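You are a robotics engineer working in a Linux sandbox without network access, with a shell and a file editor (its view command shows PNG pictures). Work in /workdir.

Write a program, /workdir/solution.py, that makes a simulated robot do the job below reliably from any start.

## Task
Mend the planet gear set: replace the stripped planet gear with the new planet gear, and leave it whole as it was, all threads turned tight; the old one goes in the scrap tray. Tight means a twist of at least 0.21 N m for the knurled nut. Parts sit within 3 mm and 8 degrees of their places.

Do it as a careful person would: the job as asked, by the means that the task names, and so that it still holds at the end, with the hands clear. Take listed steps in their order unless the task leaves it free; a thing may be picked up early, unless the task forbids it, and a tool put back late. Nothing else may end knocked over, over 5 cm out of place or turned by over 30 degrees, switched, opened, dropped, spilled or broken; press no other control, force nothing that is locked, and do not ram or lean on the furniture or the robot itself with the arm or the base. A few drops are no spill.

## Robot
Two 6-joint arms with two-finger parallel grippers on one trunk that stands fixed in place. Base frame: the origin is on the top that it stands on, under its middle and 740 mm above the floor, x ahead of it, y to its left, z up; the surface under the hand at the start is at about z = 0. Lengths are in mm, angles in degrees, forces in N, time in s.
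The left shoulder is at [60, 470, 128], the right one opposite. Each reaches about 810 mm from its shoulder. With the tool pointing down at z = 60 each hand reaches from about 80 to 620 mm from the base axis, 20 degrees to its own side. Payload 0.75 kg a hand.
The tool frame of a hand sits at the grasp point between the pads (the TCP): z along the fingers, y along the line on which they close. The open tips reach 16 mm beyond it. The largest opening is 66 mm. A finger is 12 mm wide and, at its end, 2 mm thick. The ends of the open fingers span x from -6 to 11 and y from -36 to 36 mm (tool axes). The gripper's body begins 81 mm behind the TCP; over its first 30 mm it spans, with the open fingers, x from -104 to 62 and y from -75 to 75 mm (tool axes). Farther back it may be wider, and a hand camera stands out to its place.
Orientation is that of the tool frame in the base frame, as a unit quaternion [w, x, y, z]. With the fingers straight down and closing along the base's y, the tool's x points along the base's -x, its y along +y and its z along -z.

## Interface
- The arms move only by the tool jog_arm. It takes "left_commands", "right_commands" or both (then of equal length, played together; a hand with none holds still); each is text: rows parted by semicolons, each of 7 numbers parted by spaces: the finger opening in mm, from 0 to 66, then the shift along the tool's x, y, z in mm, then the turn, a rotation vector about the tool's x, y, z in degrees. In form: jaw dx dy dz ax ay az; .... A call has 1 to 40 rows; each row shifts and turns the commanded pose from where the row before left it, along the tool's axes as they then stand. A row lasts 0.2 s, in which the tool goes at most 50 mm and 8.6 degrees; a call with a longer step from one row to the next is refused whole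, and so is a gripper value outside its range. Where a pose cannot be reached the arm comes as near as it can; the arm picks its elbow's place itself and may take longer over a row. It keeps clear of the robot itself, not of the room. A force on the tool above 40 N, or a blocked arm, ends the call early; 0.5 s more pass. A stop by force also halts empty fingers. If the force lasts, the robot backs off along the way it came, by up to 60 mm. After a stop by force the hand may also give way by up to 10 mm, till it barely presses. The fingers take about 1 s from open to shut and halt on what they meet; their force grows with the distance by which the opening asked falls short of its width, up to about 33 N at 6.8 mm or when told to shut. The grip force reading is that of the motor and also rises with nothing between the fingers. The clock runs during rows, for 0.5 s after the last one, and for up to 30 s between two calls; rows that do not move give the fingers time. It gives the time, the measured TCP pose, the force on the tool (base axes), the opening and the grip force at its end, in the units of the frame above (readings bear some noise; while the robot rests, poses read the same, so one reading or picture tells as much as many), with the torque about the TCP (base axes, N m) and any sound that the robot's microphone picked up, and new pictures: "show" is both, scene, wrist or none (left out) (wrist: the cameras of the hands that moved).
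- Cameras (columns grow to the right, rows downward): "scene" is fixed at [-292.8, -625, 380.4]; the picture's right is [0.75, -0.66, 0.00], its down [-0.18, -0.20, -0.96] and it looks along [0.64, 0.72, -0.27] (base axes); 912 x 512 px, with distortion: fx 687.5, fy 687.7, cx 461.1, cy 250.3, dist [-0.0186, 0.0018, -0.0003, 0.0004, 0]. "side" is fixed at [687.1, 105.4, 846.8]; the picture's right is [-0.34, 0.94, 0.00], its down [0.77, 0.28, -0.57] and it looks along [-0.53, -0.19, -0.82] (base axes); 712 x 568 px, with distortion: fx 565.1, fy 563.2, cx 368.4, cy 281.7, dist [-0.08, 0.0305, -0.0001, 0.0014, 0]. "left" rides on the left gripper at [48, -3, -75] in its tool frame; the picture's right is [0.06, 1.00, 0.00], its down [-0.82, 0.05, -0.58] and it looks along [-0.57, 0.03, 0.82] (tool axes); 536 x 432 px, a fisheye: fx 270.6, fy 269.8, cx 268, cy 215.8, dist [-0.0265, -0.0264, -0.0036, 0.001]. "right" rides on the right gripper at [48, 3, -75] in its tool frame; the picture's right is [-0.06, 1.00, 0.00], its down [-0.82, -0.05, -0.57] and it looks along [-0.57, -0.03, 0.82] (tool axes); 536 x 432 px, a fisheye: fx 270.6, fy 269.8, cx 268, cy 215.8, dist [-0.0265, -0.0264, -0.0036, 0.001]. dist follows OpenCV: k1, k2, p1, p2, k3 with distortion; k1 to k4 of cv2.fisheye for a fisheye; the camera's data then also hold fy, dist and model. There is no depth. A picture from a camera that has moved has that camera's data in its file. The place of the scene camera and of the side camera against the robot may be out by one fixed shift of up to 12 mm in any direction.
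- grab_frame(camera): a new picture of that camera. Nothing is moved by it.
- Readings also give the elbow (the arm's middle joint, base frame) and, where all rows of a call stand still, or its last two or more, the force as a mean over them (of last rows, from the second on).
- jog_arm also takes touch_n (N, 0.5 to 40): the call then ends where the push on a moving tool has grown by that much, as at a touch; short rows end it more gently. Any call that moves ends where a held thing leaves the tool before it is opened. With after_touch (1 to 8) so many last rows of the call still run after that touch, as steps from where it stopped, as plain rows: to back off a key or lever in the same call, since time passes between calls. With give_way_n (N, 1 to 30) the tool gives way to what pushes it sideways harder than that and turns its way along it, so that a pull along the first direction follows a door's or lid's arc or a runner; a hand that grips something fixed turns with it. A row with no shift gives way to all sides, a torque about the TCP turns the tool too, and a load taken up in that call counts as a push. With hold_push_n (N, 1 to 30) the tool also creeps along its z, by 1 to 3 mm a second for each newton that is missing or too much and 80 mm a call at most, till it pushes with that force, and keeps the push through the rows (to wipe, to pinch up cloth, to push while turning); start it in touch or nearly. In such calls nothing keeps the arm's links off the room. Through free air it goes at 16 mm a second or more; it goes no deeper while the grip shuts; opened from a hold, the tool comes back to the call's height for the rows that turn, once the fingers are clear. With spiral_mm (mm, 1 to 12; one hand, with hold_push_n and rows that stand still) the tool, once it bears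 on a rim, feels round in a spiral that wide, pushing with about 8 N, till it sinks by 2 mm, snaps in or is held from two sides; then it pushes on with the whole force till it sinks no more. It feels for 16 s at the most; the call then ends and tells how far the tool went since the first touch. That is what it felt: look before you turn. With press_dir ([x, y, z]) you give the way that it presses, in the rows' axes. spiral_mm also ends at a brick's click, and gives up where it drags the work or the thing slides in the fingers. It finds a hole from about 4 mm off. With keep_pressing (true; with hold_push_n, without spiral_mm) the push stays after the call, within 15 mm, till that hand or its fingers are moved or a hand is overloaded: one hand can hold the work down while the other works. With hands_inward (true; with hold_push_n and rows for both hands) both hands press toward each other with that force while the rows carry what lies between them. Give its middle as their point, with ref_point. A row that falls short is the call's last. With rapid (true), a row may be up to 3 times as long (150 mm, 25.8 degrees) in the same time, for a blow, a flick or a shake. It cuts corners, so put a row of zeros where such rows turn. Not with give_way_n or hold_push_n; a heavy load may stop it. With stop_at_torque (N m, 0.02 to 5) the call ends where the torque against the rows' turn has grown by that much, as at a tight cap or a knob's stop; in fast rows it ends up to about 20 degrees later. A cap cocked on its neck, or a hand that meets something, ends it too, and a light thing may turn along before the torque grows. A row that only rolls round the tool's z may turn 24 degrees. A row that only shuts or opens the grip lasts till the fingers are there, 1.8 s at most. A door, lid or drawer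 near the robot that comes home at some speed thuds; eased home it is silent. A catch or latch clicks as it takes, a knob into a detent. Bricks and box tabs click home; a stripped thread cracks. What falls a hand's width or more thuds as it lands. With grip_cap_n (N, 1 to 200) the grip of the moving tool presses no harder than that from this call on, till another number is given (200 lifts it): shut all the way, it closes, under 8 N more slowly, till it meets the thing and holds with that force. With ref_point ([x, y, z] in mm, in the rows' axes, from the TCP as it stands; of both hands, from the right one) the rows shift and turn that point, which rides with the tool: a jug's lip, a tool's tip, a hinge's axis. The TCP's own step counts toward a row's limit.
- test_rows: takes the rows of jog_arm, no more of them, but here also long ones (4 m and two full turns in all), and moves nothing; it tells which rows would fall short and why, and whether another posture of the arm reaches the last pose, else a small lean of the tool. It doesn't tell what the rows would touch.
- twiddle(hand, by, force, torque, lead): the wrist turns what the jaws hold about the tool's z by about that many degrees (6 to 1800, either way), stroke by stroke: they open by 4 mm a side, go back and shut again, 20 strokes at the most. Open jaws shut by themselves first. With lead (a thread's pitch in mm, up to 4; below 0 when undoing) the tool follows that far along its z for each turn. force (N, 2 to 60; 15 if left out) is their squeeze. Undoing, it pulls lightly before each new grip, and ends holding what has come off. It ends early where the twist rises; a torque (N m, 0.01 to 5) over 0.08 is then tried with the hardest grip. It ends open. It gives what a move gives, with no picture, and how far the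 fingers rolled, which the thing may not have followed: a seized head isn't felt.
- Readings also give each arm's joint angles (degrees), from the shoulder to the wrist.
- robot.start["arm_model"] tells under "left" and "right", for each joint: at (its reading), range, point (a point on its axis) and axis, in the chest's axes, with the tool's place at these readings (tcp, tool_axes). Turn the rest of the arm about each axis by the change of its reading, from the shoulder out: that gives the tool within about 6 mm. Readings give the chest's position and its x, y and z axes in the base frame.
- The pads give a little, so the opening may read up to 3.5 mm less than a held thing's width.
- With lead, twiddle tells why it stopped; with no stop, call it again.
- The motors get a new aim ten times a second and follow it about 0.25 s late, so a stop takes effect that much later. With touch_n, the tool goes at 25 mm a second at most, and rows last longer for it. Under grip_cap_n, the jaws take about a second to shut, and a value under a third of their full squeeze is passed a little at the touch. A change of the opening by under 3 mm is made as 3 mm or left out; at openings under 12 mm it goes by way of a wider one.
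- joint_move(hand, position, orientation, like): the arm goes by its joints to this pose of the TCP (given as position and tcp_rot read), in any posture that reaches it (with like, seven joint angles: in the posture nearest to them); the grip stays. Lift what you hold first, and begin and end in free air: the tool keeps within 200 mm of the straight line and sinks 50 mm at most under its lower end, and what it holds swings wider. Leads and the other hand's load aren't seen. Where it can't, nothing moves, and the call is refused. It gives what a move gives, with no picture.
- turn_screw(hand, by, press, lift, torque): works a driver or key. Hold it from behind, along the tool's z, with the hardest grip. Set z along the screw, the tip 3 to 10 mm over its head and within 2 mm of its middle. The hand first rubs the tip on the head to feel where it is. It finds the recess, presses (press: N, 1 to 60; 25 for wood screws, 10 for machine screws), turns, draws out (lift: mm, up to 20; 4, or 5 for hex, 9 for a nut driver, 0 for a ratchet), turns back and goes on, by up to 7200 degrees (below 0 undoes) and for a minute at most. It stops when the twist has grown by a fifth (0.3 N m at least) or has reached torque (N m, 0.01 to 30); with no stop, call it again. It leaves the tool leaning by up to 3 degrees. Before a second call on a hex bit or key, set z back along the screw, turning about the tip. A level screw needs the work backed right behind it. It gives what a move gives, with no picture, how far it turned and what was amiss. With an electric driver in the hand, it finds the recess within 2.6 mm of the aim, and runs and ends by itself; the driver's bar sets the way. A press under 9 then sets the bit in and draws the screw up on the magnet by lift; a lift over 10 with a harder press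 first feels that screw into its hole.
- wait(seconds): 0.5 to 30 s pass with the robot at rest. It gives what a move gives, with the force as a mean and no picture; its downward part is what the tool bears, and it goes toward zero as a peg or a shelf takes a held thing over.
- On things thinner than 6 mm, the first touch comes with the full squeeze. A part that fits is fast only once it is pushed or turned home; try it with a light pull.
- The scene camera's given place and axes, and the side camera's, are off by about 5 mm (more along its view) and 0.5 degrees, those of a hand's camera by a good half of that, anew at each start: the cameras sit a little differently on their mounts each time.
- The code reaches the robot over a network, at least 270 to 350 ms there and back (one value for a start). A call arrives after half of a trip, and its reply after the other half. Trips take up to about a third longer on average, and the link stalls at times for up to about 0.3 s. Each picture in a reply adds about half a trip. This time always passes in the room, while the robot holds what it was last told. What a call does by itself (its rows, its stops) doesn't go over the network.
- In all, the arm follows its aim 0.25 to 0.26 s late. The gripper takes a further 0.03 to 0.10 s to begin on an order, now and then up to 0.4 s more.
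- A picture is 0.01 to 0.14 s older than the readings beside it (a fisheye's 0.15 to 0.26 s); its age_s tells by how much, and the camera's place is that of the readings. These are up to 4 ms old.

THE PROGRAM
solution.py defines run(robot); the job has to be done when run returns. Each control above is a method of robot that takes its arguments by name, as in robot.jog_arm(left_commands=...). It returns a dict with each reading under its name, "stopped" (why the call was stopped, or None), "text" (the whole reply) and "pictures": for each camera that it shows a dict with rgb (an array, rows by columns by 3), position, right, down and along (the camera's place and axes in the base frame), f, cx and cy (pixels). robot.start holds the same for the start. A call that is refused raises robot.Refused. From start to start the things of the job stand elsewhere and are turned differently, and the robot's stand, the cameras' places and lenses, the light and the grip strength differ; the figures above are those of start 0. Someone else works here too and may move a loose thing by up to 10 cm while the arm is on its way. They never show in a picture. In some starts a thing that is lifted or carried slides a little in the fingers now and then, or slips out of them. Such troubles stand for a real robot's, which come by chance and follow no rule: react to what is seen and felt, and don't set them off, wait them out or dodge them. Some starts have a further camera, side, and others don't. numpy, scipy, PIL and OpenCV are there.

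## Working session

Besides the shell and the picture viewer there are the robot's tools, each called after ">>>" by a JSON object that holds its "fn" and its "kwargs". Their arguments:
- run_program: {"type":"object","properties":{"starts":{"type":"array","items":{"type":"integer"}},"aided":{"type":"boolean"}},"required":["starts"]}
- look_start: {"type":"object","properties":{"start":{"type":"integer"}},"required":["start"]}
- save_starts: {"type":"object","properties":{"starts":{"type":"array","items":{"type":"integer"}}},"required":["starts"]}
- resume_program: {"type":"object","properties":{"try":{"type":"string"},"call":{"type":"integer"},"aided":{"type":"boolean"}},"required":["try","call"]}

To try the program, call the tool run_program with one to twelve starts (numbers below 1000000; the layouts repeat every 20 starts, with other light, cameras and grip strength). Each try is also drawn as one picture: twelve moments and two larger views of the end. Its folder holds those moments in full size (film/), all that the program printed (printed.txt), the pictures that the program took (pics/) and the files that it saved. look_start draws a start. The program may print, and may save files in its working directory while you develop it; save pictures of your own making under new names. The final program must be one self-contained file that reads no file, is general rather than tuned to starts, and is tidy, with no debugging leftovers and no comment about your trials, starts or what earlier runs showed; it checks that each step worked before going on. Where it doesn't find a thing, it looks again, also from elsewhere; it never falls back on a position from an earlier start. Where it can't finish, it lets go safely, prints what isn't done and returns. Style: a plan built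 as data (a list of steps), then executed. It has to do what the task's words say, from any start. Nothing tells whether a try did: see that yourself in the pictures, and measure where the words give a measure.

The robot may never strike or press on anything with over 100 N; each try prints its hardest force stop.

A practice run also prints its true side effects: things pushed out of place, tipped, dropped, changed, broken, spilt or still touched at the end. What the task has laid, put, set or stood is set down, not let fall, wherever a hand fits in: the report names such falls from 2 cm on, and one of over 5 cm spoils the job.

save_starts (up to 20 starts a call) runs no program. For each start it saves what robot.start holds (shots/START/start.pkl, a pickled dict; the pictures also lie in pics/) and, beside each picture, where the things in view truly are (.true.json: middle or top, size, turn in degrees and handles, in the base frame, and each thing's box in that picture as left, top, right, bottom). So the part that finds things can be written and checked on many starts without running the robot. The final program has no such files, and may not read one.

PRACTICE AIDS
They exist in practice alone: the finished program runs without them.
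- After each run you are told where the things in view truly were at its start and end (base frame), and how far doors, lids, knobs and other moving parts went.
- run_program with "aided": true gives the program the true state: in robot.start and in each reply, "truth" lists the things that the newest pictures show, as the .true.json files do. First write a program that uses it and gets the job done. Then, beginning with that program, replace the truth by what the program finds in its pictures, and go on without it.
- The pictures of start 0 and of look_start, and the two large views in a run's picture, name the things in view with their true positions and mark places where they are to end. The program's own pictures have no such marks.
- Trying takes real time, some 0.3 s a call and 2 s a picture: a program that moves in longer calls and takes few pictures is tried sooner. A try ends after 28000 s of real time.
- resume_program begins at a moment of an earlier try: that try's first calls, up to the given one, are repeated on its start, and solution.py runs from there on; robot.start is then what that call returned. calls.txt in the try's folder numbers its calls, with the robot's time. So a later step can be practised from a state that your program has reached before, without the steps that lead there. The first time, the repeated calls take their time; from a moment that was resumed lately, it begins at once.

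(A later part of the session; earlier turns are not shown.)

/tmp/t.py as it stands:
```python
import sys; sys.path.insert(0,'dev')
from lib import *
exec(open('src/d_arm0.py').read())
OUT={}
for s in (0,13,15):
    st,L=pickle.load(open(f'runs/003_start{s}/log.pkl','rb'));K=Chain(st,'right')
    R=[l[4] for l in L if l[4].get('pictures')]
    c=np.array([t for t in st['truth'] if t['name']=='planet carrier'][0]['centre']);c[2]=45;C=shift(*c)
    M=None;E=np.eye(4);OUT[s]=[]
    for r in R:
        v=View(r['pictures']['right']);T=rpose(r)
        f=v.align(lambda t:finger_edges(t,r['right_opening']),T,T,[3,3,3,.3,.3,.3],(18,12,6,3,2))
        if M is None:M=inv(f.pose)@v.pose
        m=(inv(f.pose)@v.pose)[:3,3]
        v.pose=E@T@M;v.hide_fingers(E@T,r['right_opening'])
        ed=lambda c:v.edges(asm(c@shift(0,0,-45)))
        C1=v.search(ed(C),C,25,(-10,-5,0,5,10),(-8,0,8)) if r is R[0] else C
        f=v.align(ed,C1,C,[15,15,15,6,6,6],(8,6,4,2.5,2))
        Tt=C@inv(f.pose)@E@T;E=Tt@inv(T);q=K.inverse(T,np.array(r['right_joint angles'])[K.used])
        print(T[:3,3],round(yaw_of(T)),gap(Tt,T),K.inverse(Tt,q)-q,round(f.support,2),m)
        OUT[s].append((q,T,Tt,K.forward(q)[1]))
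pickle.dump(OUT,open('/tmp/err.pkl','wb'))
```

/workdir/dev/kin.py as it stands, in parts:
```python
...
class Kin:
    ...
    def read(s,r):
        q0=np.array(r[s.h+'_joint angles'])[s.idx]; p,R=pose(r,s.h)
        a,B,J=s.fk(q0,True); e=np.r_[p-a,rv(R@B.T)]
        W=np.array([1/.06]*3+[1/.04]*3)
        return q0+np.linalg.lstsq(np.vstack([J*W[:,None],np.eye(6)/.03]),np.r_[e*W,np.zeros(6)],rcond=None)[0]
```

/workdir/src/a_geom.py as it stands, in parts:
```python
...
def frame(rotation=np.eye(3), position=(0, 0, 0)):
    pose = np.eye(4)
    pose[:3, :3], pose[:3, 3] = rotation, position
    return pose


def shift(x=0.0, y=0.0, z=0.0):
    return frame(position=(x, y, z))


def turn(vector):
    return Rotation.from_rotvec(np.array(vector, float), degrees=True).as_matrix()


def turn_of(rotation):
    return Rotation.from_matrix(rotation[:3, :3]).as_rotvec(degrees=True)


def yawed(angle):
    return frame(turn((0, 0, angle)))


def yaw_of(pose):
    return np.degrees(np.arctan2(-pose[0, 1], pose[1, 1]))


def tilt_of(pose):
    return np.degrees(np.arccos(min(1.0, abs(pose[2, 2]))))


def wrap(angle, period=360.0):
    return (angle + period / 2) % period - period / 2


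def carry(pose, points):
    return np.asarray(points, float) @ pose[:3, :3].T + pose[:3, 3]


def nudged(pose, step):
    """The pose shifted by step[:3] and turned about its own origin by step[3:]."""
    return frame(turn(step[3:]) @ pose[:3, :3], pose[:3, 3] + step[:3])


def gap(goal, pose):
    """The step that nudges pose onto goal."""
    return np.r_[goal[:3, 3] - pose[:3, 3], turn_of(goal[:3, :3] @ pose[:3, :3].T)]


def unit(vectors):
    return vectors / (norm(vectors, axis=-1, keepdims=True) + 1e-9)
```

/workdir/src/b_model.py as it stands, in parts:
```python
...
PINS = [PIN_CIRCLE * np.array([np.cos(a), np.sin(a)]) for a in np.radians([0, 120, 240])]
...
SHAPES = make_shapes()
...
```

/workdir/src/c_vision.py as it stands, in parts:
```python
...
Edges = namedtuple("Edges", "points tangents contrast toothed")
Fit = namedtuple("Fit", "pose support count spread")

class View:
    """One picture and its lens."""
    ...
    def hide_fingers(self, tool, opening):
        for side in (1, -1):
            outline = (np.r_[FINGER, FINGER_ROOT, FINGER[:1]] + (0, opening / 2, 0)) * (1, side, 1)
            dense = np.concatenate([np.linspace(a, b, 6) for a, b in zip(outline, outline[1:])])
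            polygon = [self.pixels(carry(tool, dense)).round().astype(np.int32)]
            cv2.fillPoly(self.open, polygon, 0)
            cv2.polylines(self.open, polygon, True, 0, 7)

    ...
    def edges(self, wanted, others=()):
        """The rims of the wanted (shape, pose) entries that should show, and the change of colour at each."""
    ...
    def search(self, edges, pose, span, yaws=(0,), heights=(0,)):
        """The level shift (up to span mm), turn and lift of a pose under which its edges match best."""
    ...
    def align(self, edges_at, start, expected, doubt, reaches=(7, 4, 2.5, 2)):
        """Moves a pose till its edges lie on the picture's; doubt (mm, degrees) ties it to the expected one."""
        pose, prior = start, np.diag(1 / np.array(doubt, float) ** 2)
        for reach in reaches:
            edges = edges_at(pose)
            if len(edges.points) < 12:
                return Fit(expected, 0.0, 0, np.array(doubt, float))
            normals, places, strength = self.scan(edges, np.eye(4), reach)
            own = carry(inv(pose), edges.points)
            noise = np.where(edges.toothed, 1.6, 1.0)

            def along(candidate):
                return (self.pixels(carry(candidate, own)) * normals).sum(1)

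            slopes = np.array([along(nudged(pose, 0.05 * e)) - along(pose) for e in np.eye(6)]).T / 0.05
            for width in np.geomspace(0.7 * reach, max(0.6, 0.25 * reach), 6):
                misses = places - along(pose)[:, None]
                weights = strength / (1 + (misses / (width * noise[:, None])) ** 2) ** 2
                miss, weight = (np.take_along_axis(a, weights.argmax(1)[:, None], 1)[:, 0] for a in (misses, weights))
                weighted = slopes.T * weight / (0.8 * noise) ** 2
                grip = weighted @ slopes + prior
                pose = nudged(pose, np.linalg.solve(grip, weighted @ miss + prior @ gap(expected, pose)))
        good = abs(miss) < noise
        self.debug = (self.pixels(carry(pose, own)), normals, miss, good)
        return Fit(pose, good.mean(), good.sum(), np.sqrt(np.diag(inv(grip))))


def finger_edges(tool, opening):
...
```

```bash
cd /workdir; sed -i 's/E=np.eye(4)/E=np.zeros(6)/; s/E@T/nudged(T,E)/g; s/E=Tt@inv(T)/E=gap(Tt,T)/' /tmp/t.py; python3 /tmp/t.py | tail -28
```

```text
[ 239.5 -230.   151.4] 70 [-3.66  6.07  1.8   2.2  -1.22 -2.1 ] [ 1.08 -1.2   0.91  0.26 -2.21  3.11] 0.85 [ 48.46   5.2  -70.33]
[266.2 -24.2 163.2] -3 [-5.98  7.61  1.    2.46 -0.93 -2.2 ] [ 0.97 -1.09  1.63  0.08 -3.16  3.18] 0.86 [ 48.4    5.32 -70.35]
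[198.9 -29.5 194.2] 0 [ 0.37 -5.67 -0.62 -0.45  3.   -1.83] [-1.45 -0.15  0.43  2.73  1.08  0.48] 0.9 [ 44.41   1.17 -74.62]
[200.1 -31.  140.8] 0 [ 0.57 -6.12 -1.17 -0.42  3.09 -2.27] [-1.53 -0.16  0.54  2.83  0.99  0.33] 0.83 [ 44.36   1.07 -74.63]
[197.9 -29.9 139.9] 0 [ 0.57 -6.17 -1.24 -0.42  3.07 -2.28] [-1.53 -0.18  0.58  2.83  0.95  0.33] 0.82 [ 44.33   1.11 -74.66]
[200.3 -30.5 140. ] 0 [ 0.34 -5.73 -0.86 -0.46  3.03 -2.25] [-1.46 -0.09  0.36  2.76  1.12  0.39] 0.82 [ 44.35   1.12 -74.63]
[200.6 -30.5 140.9] 0 [ 0.3  -5.85 -0.76 -0.47  3.03 -2.24] [-1.46 -0.11  0.38  2.76  1.14  0.39] 0.82 [ 44.36   1.14 -74.62]
[200.3 -29.5 140.4] 0 [ 0.68 -5.97 -0.85 -0.53  3.11 -2.26] [-1.53 -0.06  0.32  2.81  1.22  0.33] 0.84 [ 44.37   1.2  -74.62]
[ 200.2 -130.4  153.2] 90 [-0.73 -5.19  0.01 -0.74  3.2  -2.5 ] [-1.67  0.29 -0.32  2.72  1.97  0.22] 0.83 [ 44.31   1.11 -74.66]
[ 199.5 -130.5   51.5] 90 [ 0.92 -6.93 -0.1  -0.78  2.92 -3.25] [-1.87  0.08 -0.04  2.78  1.84 -0.08] 0.78 [ 44.35   1.08 -74.64]
[ 199.8 -209.6   53.2] 90 [-0.47 -6.9   0.44 -0.45  2.66 -3.63] [-2.02 -0.13  0.1   2.57  1.73  0.14] 0.77 [ 44.38   1.15 -74.59]
[ 269.2 -181.2   50.1] 110 [ 0.58 -5.27  1.07 -0.43  2.64 -3.09] [-1.64  0.34 -0.68  2.19  2.26  0.28] 0.74 [ 44.37   1.12 -74.63]
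[ 140.4 -179.8   51.2] 70 [-0.29 -7.56  0.02 -1.02  2.57 -3.5 ] [-1.84 -0.25  0.36  2.68  1.59  0.11] 0.79 [ 44.37   1.08 -74.64]
[ 140.1 -180.3  150.9] 70 [-1.65 -5.3   0.71 -1.09  3.04 -2.65] [-1.75  0.14 -0.22  2.71  1.98  0.21] 0.84 [ 44.38   1.16 -74.6 ]
[161.5  30.  157.1] 0 [ 1.73 -6.24 -1.02 -0.85  3.07 -1.81] [-1.45 -0.2   0.6   2.82  1.07  0.44] 0.86 [ 44.34   1.03 -74.62]
[149.9 -28.6 194.1] 0 [ 0.27 -1.84  1.74 -0.15  0.62  1.61] [-0.32 -0.16 -0.08  0.54  0.53 -1.93] 0.85 [ 47.31   3.27 -78.59]
[149.7 -30.9 138.4] 0 [ 0.37 -1.5   1.45 -0.21  0.78  1.48] [-0.4  -0.07 -0.17  0.71  0.62 -2.  ] 0.82 [ 47.26   3.34 -78.65]
[147.4 -31.1 139. ] 0 [ 0.5  -1.79  1.65 -0.14  0.65  1.48] [-0.37 -0.19 -0.03  0.6   0.51 -1.95] 0.81 [ 47.28   3.32 -78.61]
[149.4 -29.9 140.5] 0 [ 0.35 -1.73  1.38 -0.17  0.64  1.54] [-0.35 -0.15 -0.03  0.59  0.5  -1.98] 0.82 [ 47.3    3.28 -78.62]
[150.1 -31.5 141.5] 0 [ 0.55 -1.68  1.57 -0.18  0.75  1.53] [-0.42 -0.12 -0.12  0.7   0.59 -2.06] 0.82 [ 47.25   3.29 -78.62]
[150.6 -28.8 142.1] 0 [ 0.25 -1.72  1.52 -0.26  0.72  1.46] [-0.37 -0.09 -0.16  0.66  0.66 -1.92] 0.79 [ 47.24   3.44 -78.62]
[ 150.3 -129.1  152.2] 90 [ 0.46 -1.36  1.85 -0.56  0.87  1.49] [-0.54  0.19 -0.59  0.74  1.18 -2.2 ] 0.84 [ 47.29   3.33 -78.66]
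[ 150.8 -129.2   54.2] 90 [ 0.69 -1.91  1.7  -0.66  0.75  1.39] [-0.51  0.03 -0.43  0.67  1.25 -2.26] 0.76 [ 47.26   3.4  -78.65]
[ 151.9 -208.1   52.8] 90 [ 0.71 -2.76  2.75 -0.62  0.74  1.39] [-0.69 -0.25 -0.37  0.6   1.47 -2.42] 0.76 [ 47.32   3.39 -78.52]
[ 220.3 -178.9   49.4] 110 [ 1.34 -1.56  2.73 -0.78  0.64  1.62] [-0.44  0.14 -0.83  0.2   1.68 -2.17] 0.74 [ 47.31   3.31 -78.59]
[  90.4 -180.3   50.5] 70 [ 0.2  -1.9   2.04 -0.51  0.66  1.32] [-0.49 -0.22 -0.21  0.74  1.03 -2.24] 0.79 [ 47.28   3.24 -78.61]
[  89.6 -181.2  150.4] 70 [-0.68 -1.8   2.39 -0.59  0.59  1.24] [-0.26 -0.04 -0.43  0.54  1.14 -1.64] 0.82 [ 47.3    3.5  -78.64]
[110.1  30.8 158.2] 0 [ 0.55 -2.16  2.11 -0.13  0.66  1.56] [-0.34 -0.35  0.18  0.63  0.37 -1.89] 0.84 [ 47.25   3.29 -78.62]
```

View /workdir/runs/003_start0/film.png

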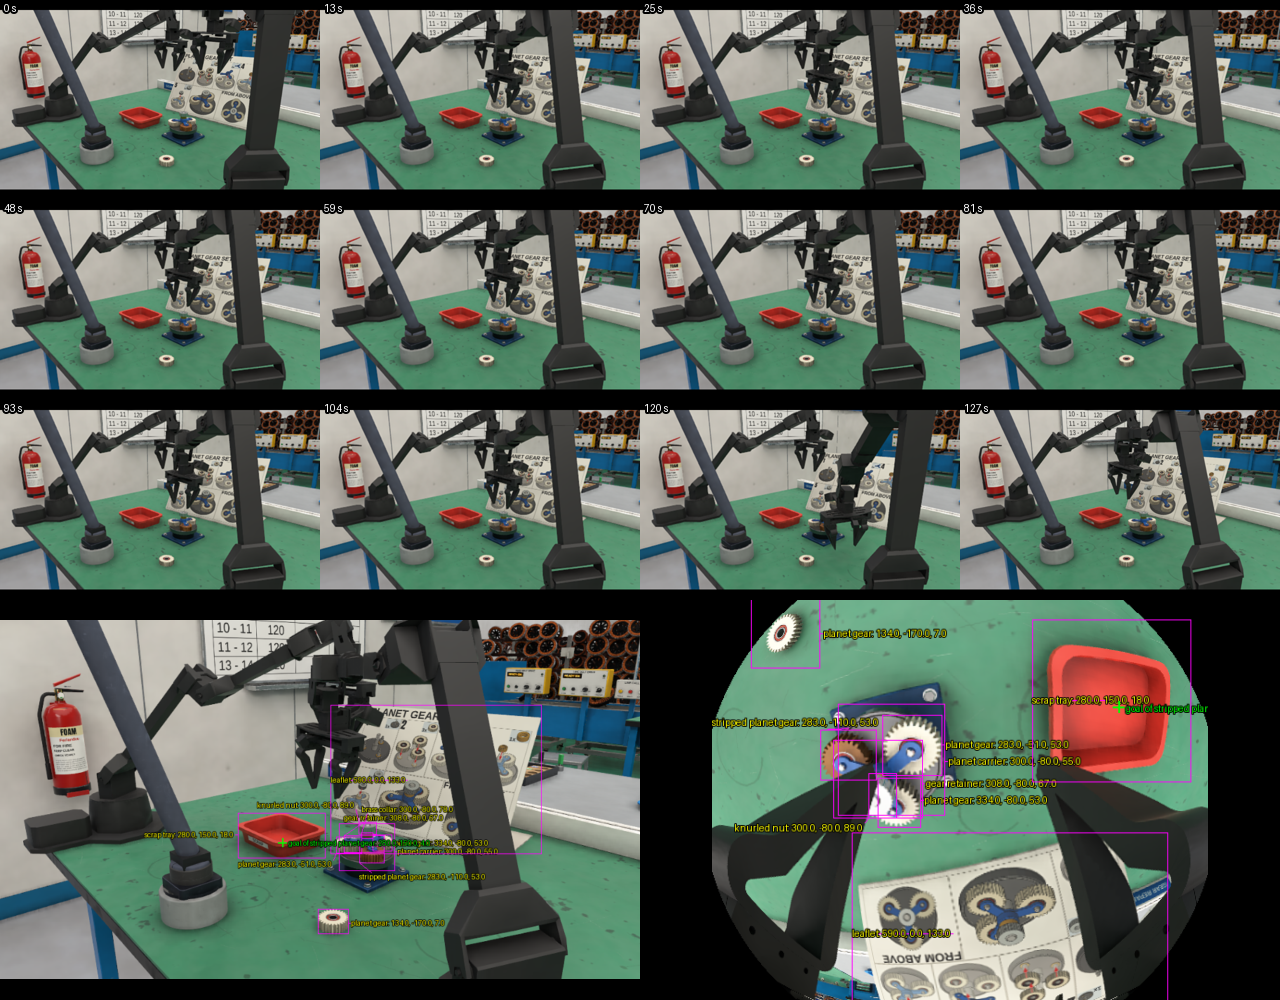

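```bash
cd /workdir; cat > src/d_arm.py <<'E'
# ---------------------------------------------------------------- the arms

DOWN = frame(np.diag([-1.0, 1.0, -1.0]))
WIDE = 66.0
TIP = 16.0


class Trouble(Exception):
    """A step did not work out."""


class Chain:
    """The joints of one arm."""

    def __init__(self, start, hand):
        model, chest = start["arm_model"][hand], frame(np.transpose(start["chest axes"]), start["chest position"])
        self.used = [k for k, (low, high) in enumerate(model["range"]) if high > low]
        self.limits, self.zero = np.array(model["range"])[self.used], np.array(model["at"])[self.used]
        self.points = carry(chest, model["point"])[self.used]
        self.axes = unit(np.array(model["axis"])[self.used] @ chest[:3, :3].T)
        self.tool = chest @ frame(np.transpose(model["tool_axes"]), model["tcp"])
        self.tool[:3, :3] = Rotation.from_matrix(self.tool[:3, :3]).as_matrix()
        self.shoulder, elbow, wrist = self.points[[1, 2, 4]]
        self.length = norm(elbow - self.shoulder) + norm(wrist - elbow)
        self.hand_length = norm(self.tool[:3, 3] - wrist)

    def forward(self, joints):
        """The tool's pose, and how it changes with each degree of each joint."""
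        link, axes, points = np.eye(4), [], []
        for axis, point, rotation in zip(self.axes, self.points, turn(self.axes * (joints - self.zero)[:, None])):
            axes.append(link[:3, :3] @ axis)
            points.append(carry(link, point))
            link = link @ frame(rotation, point - rotation @ point)
        tool = link @ self.tool
        return tool, np.c_[np.radians(np.cross(axes, tool[:3, 3] - points)), axes].T

    def inverse(self, pose, joints):
        for _ in range(60):
            tool, slopes = self.forward(joints)
            miss = gap(pose, tool)
            if abs(miss).max() < 0.005:
                return joints
            step = np.linalg.lstsq(slopes, miss, rcond=1e-4)[0]
            joints = joints + step / max(1, abs(step).max() / 10)
        raise Trouble("a place is out of the arm's reach")


class Arm:
    """One arm, with what it has learnt of its friction and of the error in its readings."""

    def __init__(self, robot, hand):
        self.robot, self.hand, self.chain = robot, hand, Chain(robot.start, hand)
        self.jaw = WIDE
        self.aim = None  # the commanded pose, where known
        self.mount = None  # the camera's pose in the tool frame
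        self.lags = []
        self.knowledge, self.evidence, self.errors = np.eye(30), np.zeros(30), np.zeros(30)
        self.note(robot.start)

    def note(self, reply):
        w, x, y, z = reply[self.hand + "_tcp_rot"]
        self.reply, self.opening = reply, reply[self.hand + "_opening"]
        self.read = frame(Rotation.from_quat([x, y, z, w]).as_matrix(), reply[self.hand + "_position"])
        self.joints = self.chain.inverse(self.read, np.array(reply[self.hand + "_joint angles"])[self.chain.used])

    def error_terms(self, joints):
        """The readings' error is taken as a constant, plus joint offsets, plus a drift with position."""
        tool, slopes = self.chain.forward(joints)
        drift = np.kron((tool[:3, 3] - (200, 0, 100)) / 100, np.diag([0.8] * 3 + [0.3] * 3))
        return np.c_[np.diag([10.0] * 3 + [4.0] * 3), 0.7 * slopes, drift]

    def learn(self, pose, covariance):
        """Takes in a sighting of where the tool truly is."""
        terms = self.error_terms(self.joints)
        weighted = terms.T @ inv(covariance + np.diag([0.25 ** 2] * 3 + [0.2 ** 2] * 3))
        self.knowledge += weighted @ terms
        self.evidence += weighted @ gap(pose, self.read)
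        self.errors = np.linalg.solve(self.knowledge, self.evidence)

    @property
    def pose(self):
        return nudged(self.read, self.error_terms(self.joints) @ self.errors)

    def joints_for(self, pose):
        joints = self.joints
        for _ in range(3):
            joints = wrap(self.chain.inverse(nudged(pose, -self.error_terms(joints) @ self.errors), joints))
        return joints

    def stretch(self, joints):
        return norm((self.chain.forward(joints)[0][:3, 3] - self.chain.shoulder)[:2]) / 460

    def lead(self, joints, ways):
        """How far each joint's command has to run ahead when it turns up (1), down (-1) or rests (0)."""
        stretch = self.stretch(joints)
        total, weight = np.zeros((2, 6)), np.full((2, 6), 0.4)
        for age, (then, turned, surplus) in enumerate(reversed(self.lags[-80:])):
            share = 0.93 ** age * np.exp(-0.5 * ((then - stretch) / 0.15) ** 2) * np.array([turned < 0, turned > 0])
            total, weight = total + share * surplus, weight + share
        down, up = self.usual_lead(stretch) + total / weight
        return (up + down) / 2 + ways * (up - down) / 2

    @staticmethod
    def usual_lead(stretch):
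        return np.array([(-0.2, -2.55 * stretch, -0.65, -0.07, -0.3, -0.2),
                         (0.2, 0.5 - 0.8 * stretch, 0.2, 0.07, 0.22, 0.2)])

    def anchor(self, ways=np.zeros(6)):
        """Commands the pose at which the arm rests, so that the command is known again."""
        self.aim = self.chain.forward(self.joints + self.lead(self.joints, ways))[0]
        x, y, z, w = Rotation.from_matrix(self.aim[:3, :3]).as_quat()
        self.note(self.robot.joint_move(hand=self.hand, position=self.aim[:3, 3].tolist(), orientation=[w, x, y, z],
                                        like=self.reply[self.hand + "_joint angles"]))

    def play(self, aims, rest=1, picture=False, **options):
        """Steps the command through these poses, a row each."""
        rows = []
        for aim in aims:
            step = inv(self.aim) @ aim
            rows.append([self.jaw, *step[:3, 3], *turn_of(step)])
            self.aim = aim
        rows += [[self.jaw] + [0] * 6] * (rest + picture)
        for first in range(0, len(rows), 40):
            text = "; ".join(" ".join(f"{value:.4f}" for value in row) for row in rows[first:first + 40])
            show = "wrist" if picture and first + 40 >= len(rows) else "none"
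            self.note(self.robot.jog_arm(**{self.hand + "_commands": text}, show=show, **options))
            if self.reply["stopped"]:
                self.aim = None
                return False
        return True

    def move(self, goal, pace=25.0, free=True, **options):
        """Goes straight to a true pose, at pace mm a row; says whether it went unstopped."""
        if self.aim is None:
            self.anchor()
        first, last = self.joints, self.joints_for(goal)
        start, end = (self.chain.forward(joints)[0][:3, 3] for joints in (first, last))
        count = int(np.ceil(max(1.5 * norm(end - start) / pace, abs(last - first)[[0, 3, 5]].sum() / 4.5, 2)))
        path = [first]
        for share in (1 - np.cos(np.linspace(0, np.pi, count + 1)[1:])) / 2:
            between = first + share * (last - first)
            rotation = self.chain.forward(between)[0][:3, :3]
            path.append(self.chain.inverse(frame(rotation, start + share * (end - start)), between))
        ways = np.clip(np.diff(path, axis=0) * count / 0.03, -1, 1)
        commands = [joints + self.lead(joints, way) for joints, way in zip(path, [ways[0], *ways])]
        done = self.play([self.chain.forward(joints)[0] for joints in commands], **options)
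        if done and free:
            turned = np.trunc(ways[-1]) * ((self.joints - first) * ways[-1] > 0.08)
            usual = self.usual_lead(self.stretch(last))
            surplus = commands[-1] - self.joints - np.where(turned > 0, usual[1], usual[0])
            self.lags.append((self.stretch(last), turned, np.clip(surplus, -1, 1)))
        return done

    def settle(self, goal, within=0.5, tries=6):
        """Goes to a pose, and again till it is this near, sideways."""
        for _ in range(tries):
            self.move(goal, pace=8)
            miss = gap(goal, self.pose)
            if norm(miss[:2]) < within and abs(miss[2]) < 2 * within:
                return True
        return False

    def set_jaw(self, opening, **options):
        self.jaw = opening
        return self.play([], rest=2, **options)

    def view(self):
        view = View(self.robot.grab_frame(camera=self.hand)["pictures"][self.hand])
        if self.mount is None:
            fit = view.align(lambda tool: finger_edges(tool, self.opening), self.read, self.read,
                             (3, 3, 3, 0.25, 0.25, 0.25), (24, 18, 12, 6, 3, 2))
            if fit.support < 0.8:
                raise Trouble("the fingers do not show clearly")
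            self.mount = inv(fit.pose) @ view.pose
        view.pose = self.pose @ self.mount
        view.hide_fingers(self.pose, self.opening)
        return view


E
python3 - <<'E'
s=open('/workdir/src/c_vision.py').read()
s=s.replace('"pose support count spread"','"pose support count covariance"').replace("np.sqrt(np.diag(inv(grip))))","inv(grip))").replace("return Fit(expected, 0.0, 0, np.array(doubt, float))","return Fit(expected, 0.0, 0, inv(prior))")
open('/workdir/src/c_vision.py','w').write(s)
E
cat > dev/rec.py <<'E'


import pickle, traceback
np.set_printoptions(suppress=True,linewidth=200,precision=2)
class Rec:
    def __init__(s,robot): s._r=robot;s.start=robot.start;s.Refused=robot.Refused;s.log=[]
    def __getattr__(s,n):
        def f(**k):
            try: r=getattr(s._r,n)(**k)
            except s.Refused as e:
                s.log.append((n,k,str(e)));print('REFUSED',n,e);raise
            s.log.append((n,k,r))
            if r.get('stopped'): print('#',len(s.log),'STOPPED',n,r['stopped'])
            extra=[l for l in r['text'].split('\n') if not l.startswith(('left_','right_','chest','time_s','taken','right joints','left joints'))]
            if extra: print('#',len(s.log),n,extra)
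            return r
        return f
_run=run
def run(robot):
    r=Rec(robot)
    try: _run(r)
    except Exception: print(traceback.format_exc())
    pickle.dump((robot.start,r.log),open('log.pkl','wb'))
    print('.'*1990)
E
cat > /tmp/main.py <<'E'
def asm(F,parts):
    S=SHAPES
    A={'g0':(S['gear'],F@shift(*PINS[0],46)),'g1':(S['gear'],F@shift(*PINS[1],46)),'old':(S['old gear'],F@shift(*PINS[2],46)),'new':(S['gear'],F@shift(*PINS[2],46)),'retainer':(S['retainer'],F@shift(0,0,61)),'collar':(S['collar'],F@shift(0,0,73)),'nut':(S['nut'],F@shift(0,0,84))}
    return [(S['carrier'],F)]+[A[p] for p in parts]
def run(robot):
    R,Lf=Arm(robot,'right'),Arm(robot,'left')
    c=np.array([t for t in robot.start['truth'] if t['name']=='planet carrier'][0]['centre']);c[2]=0;F=shift(*c)
    parts=['g0','g1','old','retainer','collar','nut']
    def tr(n): return [(np.array(t['centre'])-c,t['yaw'],t['tilt'],t['foot_top_z']) for t in robot.log[-1][2]['truth'] if t['name']==n]
    def st(m,n='knurled nut'): print(len(robot.log),m,R.pose[:3,3]-c,round(yaw_of(R.pose),1),round(tilt_of(R.pose),1),R.opening,R.reply['right_gripper_force'],R.reply['right_contact_force'],R.reply['right_torque'],tr(n),R.reply['time_s'])
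    def look(first=False):
        v=R.view();T=R.pose;ed=lambda p:v.edges(asm(p@inv(T)@F,parts))
        T1=v.search(ed(T),T,25,(-10,-5,0,5,10),(-8,0,8)) if first else T
        f=v.align(ed,T1,T,[15,15,15,6,6,6],(8,6,4,2.5,2))
        Tt=T@inv(f.pose)@T;print('look',gap(Tt,T),round(f.support,2),f.count)
        if f.support>.55:R.learn(Tt,f.covariance)
    P=lambda x,y,z,a=60: F@shift(x,y,z)@yawed(a)@DOWN
    Lf.move(shift(250,330,260)@DOWN)
    R.move(P(0,0,200));look(True)
    R.settle(P(0,0,130),1);look();st('hover')
    R.set_jaw(42)
    R.settle(P(0,0,84+1+16));look();st('at nut')
    R.set_jaw(0,grip_cap_n=20);look();st('grip')
    parts.remove('nut')
    for k in range(3):
        R.note(robot.twiddle(hand='right',by=-360,lead=-1.75,force=25));R.aim=None;look();st('twiddle')
E
cat src/a_geom.py src/b_model.py src/c_vision.py src/d_arm.py /tmp/main.py dev/rec.py > solution.py
```

```text
(no output)
```

>>> {"fn": "run_program", "kwargs": {"starts": [13], "aided": true}}

```text
start 13: the program ran to its end; ended at 284 s after 18 calls; force stops 0; side effects: none; picture: runs/004_start13/film.png
truly, at the start (base frame, mm): planet gear middle [234.0, -30.0, 53.0], turned -90.0 degrees; planet gear middle [183.0, -1.0, 53.0], turned -90.0 degrees; planet gear middle [266.0, -191.0, 7.0], turned -92.0 degrees; gear retainer middle [208.0, -30.0, 67.0], turned -90.0 degrees; brass collar middle [200.0, -30.0, 78.0], turned -90.0 degrees; knurled nut middle [200.0, -30.0, 89.0], turned -90.0 degrees; stripped planet gear middle [183.0, -59.0, 53.0], turned -90.0 degrees; scrap scrap tray top [180.0, 200.0, 4.0], turned -90.0 degrees; leaflet middle [467.0, -111.0, 133.0], turned -86.0 degrees; planet carrier middle [200.0, -30.0, 55.0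], turned -90.0 degrees; scrap tray middle [180.0, 200.0, 18.0], turned -90.0 degrees
truly, at the end (base frame, mm): planet gear middle [234.0, -30.0, 53.0], turned -90.0 degrees; planet gear middle [183.0, -1.0, 53.0], turned -99.0 degrees; planet gear middle [266.0, -191.0, 7.0], turned -92.0 degrees; gear retainer middle [208.0, -30.0, 67.0], turned -90.0 degrees; brass collar middle [200.0, -30.0, 79.0], turned -89.0 degrees; knurled nut middle [200.0, -30.0, 92.0], turned -20.0 degrees; stripped planet gear middle [183.0, -59.0, 53.0], turned -90.0 degrees; scrap scrap tray top [180.0, 200.0, 4.0], turned -90.0 degrees; planet carrier middle [200.0, -30.0, 55.0], turned -90.0 degrees; scrap tray middle [180.0, 200.0, 18.0], turned -90.0 degrees; leaflet middle [467.0, -111.0, 133.0], turned -86.0 degrees
)] 98.8
# 15 twiddle ['fingers rolled: -256.0', 'strokes: 4']
look [ 0.24  0.23  0.11 -0.11  0.1  -0.33] 0.59 388
16 twiddle [ 0.04  0.63 84.33] 85.7 1.6 65.7 0.1 [-1.1, -3.7, -0.6] [0.2, -0.01, 0.0] [(array([ 0.,  0., 91.]), 18.0, 0, [85.0, 96.0])] 202.0
# 17 twiddle ['fingers rolled: -322.0', 'strokes: 5']
look [ 0.17  0.22  0.16  0.17 -0.19 -0.08] 0.59 379
18 twiddle [ 0.88 -1.76 83.09] -112.1 3.3 66.1 0.1 [-0.3, 0.6, 0.0] [-0.13, -0.03, -0.02] [(array([ 0.,  0., 92.]), -20.0, 0, [87.0, 98.0])] 283.0
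......................................................................................................................................................................................................................................................................................................................................................................................................................................................................................................................................................................................................................................................................................................................................................................................................................................................................................................................................................................................................................................................................................................................................................................................................................................................................................................................................................................................................................................................................................................................................................................................................................................................................................................................................................................................................................................................................................................................................................................................................................................................................
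```

```bash
cd /workdir; cut -c1-400 $(ls -dt runs/*/ | head -1)printed.txt | grep -v '^\.\.\.'
```

```text
look [ 0.   -6.05 -0.59 -0.53  3.17 -1.79] 0.92 687
look [ 1.01 -0.33 -0.91 -0.32  0.02 -0.64] 0.88 616
7 hover [  0.37  -0.89 127.8 ] 59.4 0.6 66.1 0.1 [1.7, 2.3, 3.6] [-0.22, 0.16, -0.05] [(array([ 0.,  0., 89.]), -90.0, 0, [83.0, 94.0])] 18.0
look [ 0.3  -0.17 -0.53  0.03 -0.02 -0.27] 0.76 418
10 at nut [ -0.08  -0.36 100.1 ] 59.9 0.1 42.2 0.1 [-0.4, 0.2, 3.0] [-0.25, 0.03, -0.04] [(array([ 0.,  0., 89.]), -90.0, 0, [83.0, 94.0])] 22.5
look [-0.08 -0.43  0.25  0.02 -0.05 -0.24] 0.74 368
12 grip [ 0.1   0.37 99.37] 60.2 0.2 28.9 19.4 [-0.1, -1.7, 2.0] [-0.04, -0.25, -0.04] [(array([ 0.,  0., 89.]), -90.0, 0, [83.0, 94.0])] 24.7
# 13 twiddle ['fingers rolled: -205.0', 'strokes: 5']
look [ 0.36  0.07  0.43  0.11 -0.37 -0.18] 0.59 385
14 twiddle [ 1.39 -0.07 82.87] -161.2 2.1 65.4 0.0 [-1.1, -2.4, -1.1] [0.24, 0.0, 0.0] [(array([ 0.,  0., 90.]), 112.0, 0, [84.0, 95.0])] 98.8
# 15 twiddle ['fingers rolled: -256.0', 'strokes: 4']
look [ 0.24  0.23  0.11 -0.11  0.1  -0.33] 0.59 388
16 twiddle [ 0.04  0.63 84.33] 85.7 1.6 65.7 0.1 [-1.1, -3.7, -0.6] [0.2, -0.01, 0.0] [(array([ 0.,  0., 91.]), 18.0, 0, [85.0, 96.0])] 202.0
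# 17 twiddle ['fingers rolled: -322.0', 'strokes: 5']
look [ 0.17  0.22  0.16  0.17 -0.19 -0.08] 0.59 379
18 twiddle [ 0.88 -1.76 83.09] -112.1 3.3 66.1 0.1 [-0.3, 0.6, 0.0] [-0.13, -0.03, -0.02] [(array([ 0.,  0., 92.]), -20.0, 0, [87.0, 98.0])] 283.0
```

```bash
cd /workdir; sed -i "s/    print('.'\*1990)/    print(' '*1990+'.')/" dev/rec.py; python3 - <<'E'
s=open('/tmp/main.py').read()
s=s[:s.index("    R.set_jaw(42)")]
s+='''
    def roll(angle,rise,rate=20,**o):
        n=int(np.ceil(abs(angle)/rate));aims=[];q=R.chain.inverse(R.aim,R.joints)
        sg=np.sign(R.chain.forward(q)[1][5,5])
        for k in range(1,n+1): aims.append(R.chain.forward(q+np.r_[0,0,0,0,0,sg*angle*k/n])[0])
        return R.play(aims,**o)
    R.jaw=42;z=84
    for k in range(14):
        R.settle(P(0,0,z+1+16,-50),.6,3);look();st('at nut')
        if 'nut' in parts: parts.remove('nut')
        R.set_jaw(0,grip_cap_n=25);st(' grip')
        if k==0:
            for i in range(6): roll(1.5,0);st('  r')
        roll(220,0);st(' rolled');z+=220/360*1.75
        if k>=7:
            z0=R.pose[2,3];R.move(shift(0,0,7)@R.pose,pace=3,free=False);look();st(' pull')
            if R.pose[2,3]>z0+4: break
            R.move(shift(0,0,-.3)@R.pose,free=False)
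        R.set_jaw(42);st(' open')
    R.move(shift(0,0,25)@R.pose,pace=5,free=False);look();st('lift')
'''
open('/tmp/main.py','w').write(s)
E
cat src/a_geom.py src/b_model.py src/c_vision.py src/d_arm.py /tmp/main.py dev/rec.py > solution.py
```

```text
(no output)
```

>>> {"fn": "run_program", "kwargs": {"starts": [13], "aided": true}}

```text
start 13: the program ran to its end; ended at 253 s after 98 calls; force stops 0; side effects: pg nut is still touched; picture: runs/005_start13/film.png
truly, at the start (base frame, mm): planet gear middle [234.0, -30.0, 53.0], turned -90.0 degrees; planet gear middle [183.0, -1.0, 53.0], turned -90.0 degrees; planet gear middle [266.0, -191.0, 7.0], turned -92.0 degrees; gear retainer middle [208.0, -30.0, 67.0], turned -90.0 degrees; brass collar middle [200.0, -30.0, 78.0], turned -90.0 degrees; knurled nut middle [200.0, -30.0, 89.0], turned -90.0 degrees; stripped planet gear middle [183.0, -59.0, 53.0], turned -90.0 degrees; scrap scrap tray top [180.0, 200.0, 4.0], turned -90.0 degrees; leaflet middle [467.0, -111.0, 133.0], turned -86.0 degrees; planet carrier middle [200.0, -30.0, 55.0], turned -90.0 degrees; scrap tray middle [180.0, 200.0, 18.0], turned -90.0 degrees
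truly, at the end (base frame, mm): planet gear middle [234.0, -30.0, 53.0], turned -90.0 degrees; planet gear middle [183.0, -1.0, 53.0], turned -90.0 degrees; planet gear middle [266.0, -191.0, 7.0], turned -92.0 degrees; gear retainer middle [208.0, -30.0, 67.0], turned -90.0 degrees; brass collar middle [200.0, -30.0, 79.0], turned -90.0 degrees; knurled nut middle [204.0, -32.0, 128.0], turned -48.0 degrees; stripped planet gear middle [183.0, -60.0, 53.0], turned -90.0 degrees; scrap scrap tray top [180.0, 200.0, 4.0], turned -90.0 degrees; planet carrier middle [200.0, -30.0, 55.0], turned -90.0 degrees; scrap tray middle [180.0, 200.0, 18.0], turned -90.0 degrees; leaflet middle [467.0, -111.0, 133.0], turned -86.0 degrees
 22.6 [-1.9, -2.7, 4.3] [0.2, -0.02, -0.04] [(array([ 0.,  0., 98.]), -48.0, 0, [92.0, 103.0])] 246.5
look [ 0.37  0.18  0.33 -0.29  0.05  0.01] 0.66 411
96  pull [  0.41   0.04 116.63] 169.8 0.5 28.9 22.6 [-0.7, -0.1, -5.3] [0.23, -0.11, 0.0] [(array([  1.,  -1., 104.]), -48.0, 0, [98.0, 109.0])] 248.5
look [ 0.68  0.47  0.17 -0.23  0.15  0.17] 0.71 459
98 lift [  3.79  -1.1  140.61] 169.9 0.6 28.9 23.0 [0.5, 0.9, -6.1] [0.21, -0.11, -0.01] [(array([  4.,  -2., 128.]), -48.0, 0, [122.0, 133.0])] 251.9
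                                                                                                                                                                                                                                                                                                                                                                                                                                                                                                                                                                                                                                                                                                                                                                                                                                                                                                                                                                                                                                                                                                                                                                                                                                                                                                                                                                                                                                                                                                                                                                                                                                                                                                                                                                                                                                                                                                                                                                                                                                                                      .
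```

```bash
cd /workdir; cut -c1-300 $(ls -dt runs/*/ | head -1)printed.txt | grep -v '^     ' | sed 's/array//; s/  */ /g'
```

```text
look [ 0.19 -6. -0.73 -0.56 3.1 -1.73] 0.9 677
look [ 0.79 -0.51 -0.76 -0.19 0.07 -0.69] 0.87 605
7 hover [ -0.04 -0.51 127.88] 59.4 0.4 66.1 0.1 [0.6, 0.7, 3.9] [-0.23, 0.14, -0.05] [(([ 0., 0., 89.]), -90.0, 0, [83.0, 94.0])] 18.3
look [ 0.01 0.45 0.08 0.08 -0.26 -0.31] 0.79 410
11 at nut [ 0.58 0.58 100.86] -50.2 0.4 42.2 0.1 [3.5, 12.6, 0.1] [-0.25, 0.03, -0.02] [(([ 0., 0., 89.]), -90.0, 0, [83.0, 94.0])] 28.4
12 grip [ -0.92 0.28 100.87] -49.7 0.3 28.9 21.9 [4.5, 15.2, -0.2] [-0.29, 0.22, -0.01] [(([ 0., 0., 89.]), -90.0, 0, [83.0, 94.0])] 30.7
13 r [ -1.02 0.08 100.88] -49.1 0.2 28.9 22.2 [2.0, 8.2, 0.6] [0.07, -0.1, -0.2] [(([ 0., 0., 89.]), -89.0, 0, [83.0, 94.0])] 31.9
14 r [ -1.02 0.08 100.87] -47.7 0.3 28.9 22.0 [1.0, 2.7, 0.0] [0.39, -0.11, -0.18] [(([ 0., 0., 89.]), -88.0, 0, [83.0, 94.0])] 33.1
15 r [ -1.02 0.08 100.87] -45.7 0.3 28.9 22.2 [-0.2, 3.7, -0.5] [0.37, -0.21, -0.14] [(([ 0., 0., 89.]), -86.0, 0, [83.0, 94.0])] 34.3
16 r [ -1.02 0.08 100.88] -44.1 0.2 28.9 22.1 [-0.1, 3.3, 0.0] [0.37, -0.18, -0.09] [(([ 0., 0., 89.]), -85.0, 0, [83.0, 94.0])] 35.8
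17 r [ -1.02 0.08 100.88] -42.8 0.2 28.9 21.6 [0.2, 3.2, -0.1] [0.39, -0.17, -0.06] [(([ 0., 0., 89.]), -83.0, 0, [83.0, 94.0])] 37.0
18 r [ -1.02 0.08 100.97] -41.1 0.3 28.9 21.8 [0.8, 2.8, -0.3] [0.34, -0.15, -0.06] [(([ 0., 0., 89.]), -82.0, 0, [83.0, 94.0])] 38.3
19 rolled [ 0.07 -0.12 101.47] 178.8 0.4 28.9 21.8 [2.3, 8.5, 0.1] [-0.12, 0.02, -0.04] [(([ 0., 0., 90.]), 138.0, 0, [84.0, 95.0])] 41.6
20 open [ -0.83 -0.01 101.88] 179.2 0.5 41.8 0.0 [3.6, 8.1, -1.4] [-0.02, -0.07, -0.01] [(([ 0., 0., 90.]), 138.0, 0, [84.0, 95.0])] 43.0
look [ 0.56 0.52 -0.52 -0.24 0.18 -0.26] 0.64 392
24 at nut [ -0.13 0.59 101.6 ] -50.1 0.0 41.8 0.1 [3.6, 11.0, -0.7] [0.12, 0.0, -0.03] [(([ 0., 0., 90.]), 138.0, 0, [84.0, 95.0])] 57.0
25 grip [ -0.13 0.18 101.49] -49.7 0.2 28.9 22.5 [2.2, 6.3, -0.6] [0.18, 0.09, 0.02] [(([ 0., 0., 90.]), 138.0, 0, [84.0, 95.0])] 59.1
26 rolled [ -0.33 -0.01 102.3 ] 169.9 0.4 28.9 22.9 [2.7, 9.8, -0.3] [0.1, 0.0, -0.03] [(([ 0., 0., 91.]), -2.0, 0, [85.0, 96.0])] 62.4
27 open [ -1.13 0.09 102.2 ] 170.2 0.3 41.8 0.0 [2.7, 7.9, -2.0] [0.23, -0.02, 0.01] [(([ 0., 0., 91.]), -2.0, 0, [85.0, 96.0])] 63.8
look [ 0.88 0.45 -0.26 -0.02 0.22 -0.14] 0.61 376
32 at nut [ 0.29 1.9 104.23] -50.0 0.7 41.8 0.0 [-1.7, -5.7, -0.6] [0.25, 0.01, -0.01] [(([ 0., 0., 91.]), -2.0, 0, [85.0, 96.0])] 79.3
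33 grip [ 0.09 0.61 102.34] -49.8 0.1 28.9 22.6 [-1.2, -0.4, 4.4] [-0.36, 0.14, -0.03] [(([ 0., 0., 91.]), -2.0, 0, [85.0, 96.0])] 81.7
34 rolled [ 0.07 0.32 103.06] 169.8 0.4 28.9 22.3 [-1.5, -2.5, 9.5] [-0.24, 0.15, -0.08] [(([ 0., 0., 92.]), -143.0, 0, [86.0, 97.0])] 84.9
35 open [ 0.69 1.72 102.94] 169.8 0.4 41.8 0.1 [0.1, 2.4, 3.4] [-0.19, 0.13, -0.05] [(([ 0., 0., 92.]), -143.0, 0, [86.0, 97.0])] 86.3
look [ 0.21 -0.07 0.08 0.06 0.17 -0.27] 0.63 390
39 at nut [ 0.12 -0.31 103.25] -50.2 0.2 41.8 0.0 [-3.0, -11.4, -1.8] [0.12, 0.0, -0.03] [(([ 0., 0., 92.]), -143.0, 0, [86.0, 97.0])] 99.9
40 grip [ 0.52 0.01 102.87] -50.2 0.4 28.9 22.8 [-3.7, -9.2, 1.2] [0.17, -0.09, 0.08] [(([ 0., 0., 92.]), -143.0, 0, [86.0, 97.0])] 102.3
41 rolled [ 0.02 0.51 103.38] 169.7 0.4 28.9 22.9 [-3.7, -8.5, 10.0] [0.07, -0.07, -0.07] [(([ 0., 0., 93.]), 77.0, 0, [87.0, 98.0])] 105.6
42 open [ 0.63 1.5 103.57] 170.3 0.5 41.8 0.0 [-0.6, -1.8, 2.5] [-0.18, 0.11, -0.04] [(([ 0., 0., 93.]), 77.0, 0, [87.0, 98.0])] 107.0
look [ 0.05 0.1 0.08 0.04 0. -0.03] 0.63 391
47 at nut [ 0.32 1.2 104.37] -50.1 0.2 41.8 0.1 [3.1, 10.6, -1.8] [0.16, -0.06, -0.01] [(([ 0., 0., 93.]), 77.0, 0, [87.0, 98.0])] 122.4
48 grip [ -0.18 0.81 104.38] -49.8 0.2 28.9 22.5 [2.9, 11.4, 0.2] [-0.22, -0.12, -0.01] [(([ 0., 0., 93.]), 77.0, 0, [87.0, 98.0])] 124.6
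49 rolled [ 0.71 0.3 105.17] 170.2 0.2 28.9 22.6 [4.3, 13.5, 0.6] [-0.46, 0.04, -0.04] [(([ 0., 0., 94.]), -63.0, 0, [88.0, 99.0])] 127.8
50 open [ -0.09 0.12 105.08] 170.2 0.4 41.8 0.0 [2.7, 8.9, -1.0] [0.03, -0.12, -0.01] [(([ 0., 0., 94.]), -63.0, 0, [88.0, 99.0])] 129.2
look [ 0.02 0.6 0.05 -0.17 0.03 -0.11] 0.65 409
55 at nut [ -0.31 1.38 107.29] -50.1 0.2 41.8 0.2 [0.7, 4.1, -2.7] [-0.09, -0.03, 0.01] [(([ 0., 0., 94.]), -63.0, 0, [88.0, 99.0])] 144.7
56 grip [ -0.41 1.29 107.3 ] -50.1 0.1 28.5 22.4 [0.4, 4.1, 1.0] [-0.12, -0.07, -0.01] [(([ 0., 0., 94.]), -63.0, 0, [88.0, 99.0])] 147.1
57 rolled [ 1.27 0.2 108.22] 169.5 0.4 28.9 22.5 [0.9, 3.6, 0.1] [-0.47, 0.11, -0.08] [(([ 0., 0., 94.]), 157.0, 0, [89.0, 100.0])] 150.4
58 open [ 1.27 0.4 108.22] 170.0 0.4 41.8 0.0 [0.4, 2.1, -2.2] [-0.23, 0.01, 0.0] [(([ 0., 0., 94.]), 157.0, 0, [89.0, 100.0])] 151.8
look [ 0.06 -0.15 0.1 0.23 -0.16 -0.07] 0.65 409
62 at nut [ -0.11 -0.02 106.62] -50.3 0.2 41.8 0.2 [0.3, 3.0, -4.0] [-0.05, 0.07, -0.03] [(([ 0., 0., 94.]), 157.0, 0, [89.0, 100.0])] 165.6
63 grip [ -0.02 0.78 108.03] -50.1 0.4 29.3 22.9 [-0.7, 2.0, 0.0] [0.16, -0.21, -0.02] [(([ 0., 0., 95.]), 155.0, 0, [89.0, 100.0])] 167.7
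64 rolled [ 0.57 0.28 109.23] 169.4 0.4 29.3 22.6 [0.9, 7.1, 0.2] [-0.41, 0.1, -0.07] [(([ 0., 0., 95.]), 15.0, 0, [90.0, 101.0])] 170.9
65 open [ 0.67 0.38 109.23] 169.4 0.4 42.2 0.0 [0.6, 3.8, -2.4] [-0.19, 0.03, 0.0] [(([ 0., 0., 95.]), 15.0, 0, [90.0, 101.0])] 172.4
look [-0.15 -0.06 -0.03 0.14 -0.1 -0.14] 0.67 429
70 at nut [ 0.05 1.37 109.84] -50.0 0.4 42.2 0.1 [0.6, 0.1, -6.3] [0.2, -0.13, 0.03] [(([ 0., 0., 95.]), 15.0, 0, [90.0, 101.0])] 187.7
71 grip [ -0.36 1.08 109.85] -50.1 0.5 29.3 22.5 [0.5, 4.7, 0.7] [-0.22, 0.09, 0.02] [(([ 0., 0., 95.]), 14.0, 0, [90.0, 101.0])] 190.2
72 rolled [ 1.12 0.27 110.84] 169.2 0.2 29.3 22.1 [1.4, 4.4, 0.4] [-0.42, 0.16, -0.06] [(([ 0., 0., 96.]), -126.0, 0, [91.0, 102.0])] 193.4
look [ 0.24 0.33 -1.49 -0.55 -0.19 -0.2 ] 0.64 393
74 pull [ 1.03 -0.8 112.85] 169.3 0.4 29.3 22.5 [-1.2, -3.6, -14.7] [0.17, -0.22, -0.01] [(([ 0., -1., 98.]), -126.0, 1, [93.0, 104.0])] 195.4
76 open [ 1.06 -0.7 110.34] 169.3 0.5 42.2 0.0 [1.1, 4.7, 2.7] [-0.2, 0.11, -0.03] [(([ 0., 0., 96.]), -126.0, 0, [91.0, 102.0])] 199.1
look [-0.28 0.51 0.11 -0.15 -0.07 0.1 ] 0.64 417
81 at nut [ 1.56 -0.25 109.63] -50.2 0.4 42.2 0.0 [3.8, 13.5, 1.1] [-0.2, 0.1, -0.01] [(([ 0., 0., 96.]), -126.0, 0, [91.0, 102.0])] 214.2
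82 grip [ 0.86 -0.46 109.32] -50.0 0.3 28.9 21.7 [2.2, 5.3, 0.1] [0.13, 0.05, -0.01] [(([ 0., 0., 96.]), -127.0, 0, [91.0, 102.0])] 216.4
83 rolled [ -0.64 0.14 110.14] 169.4 0.7 28.9 21.5 [1.5, 6.4, 0.3] [0.05, 0.12, -0.07] [(([ 0., 0., 97.]), 92.0, 0, [92.0, 103.0])] 219.6
look [ 0.02 2. -1.94 -1.45 -0.17 0.21] 0.66 398
85 pull [ -0.27 -1.6 112.86] 169.6 0.9 28.9 21.9 [-2.1, -4.3, -16.3] [0.39, -0.18, 0.04] [(([ 0., -2., 100.]), 92.0, 1, [94.0, 105.0])] 221.7
87 open [ 1.74 -2.48 111.67] 169.9 1.2 41.8 0.3 [-1.0, -2.8, -0.3] [0.19, -0.11, -0.01] [(([ 0., 0., 97.]), 92.0, 0, [92.0, 103.0])] 225.5
look [ 0.02 0.63 0.46 -0.22 -0.13 0.1 ] 0.67 444
92 at nut [ 0.76 -0.28 111.66] -50.1 0.3 41.8 0.1 [0.6, 1.0, 4.0] [0.04, 0.03, 0.03] [(([ 0., 0., 97.]), 92.0, 0, [92.0, 103.0])] 240.9
93 grip [ 0.58 -0.19 110.04] -50.0 0.2 28.9 22.4 [0.6, 1.0, 3.9] [-0.07, 0.15, 0.0] [(([ 0., 0., 97.]), 92.0, 0, [92.0, 103.0])] 243.2
94 rolled [ -1.12 0.42 110.66] 169.5 0.4 28.9 22.6 [-1.9, -2.7, 4.3] [0.2, -0.02, -0.04] [(([ 0., 0., 98.]), -48.0, 0, [92.0, 103.0])] 246.5
look [ 0.37 0.18 0.33 -0.29 0.05 0.01] 0.66 411
96 pull [ 0.41 0.04 116.63] 169.8 0.5 28.9 22.6 [-0.7, -0.1, -5.3] [0.23, -0.11, 0.0] [(([ 1., -1., 104.]), -48.0, 0, [98.0, 109.0])] 248.5
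look [ 0.68 0.47 0.17 -0.23 0.15 0.17] 0.71 459
98 lift [ 3.79 -1.1 140.61] 169.9 0.6 28.9 23.0 [0.5, 0.9, -6.1] [0.21, -0.11, -0.01] [(([ 4., -2., 128.]), -48.0, 0, [122.0, 133.0])] 251.9
```

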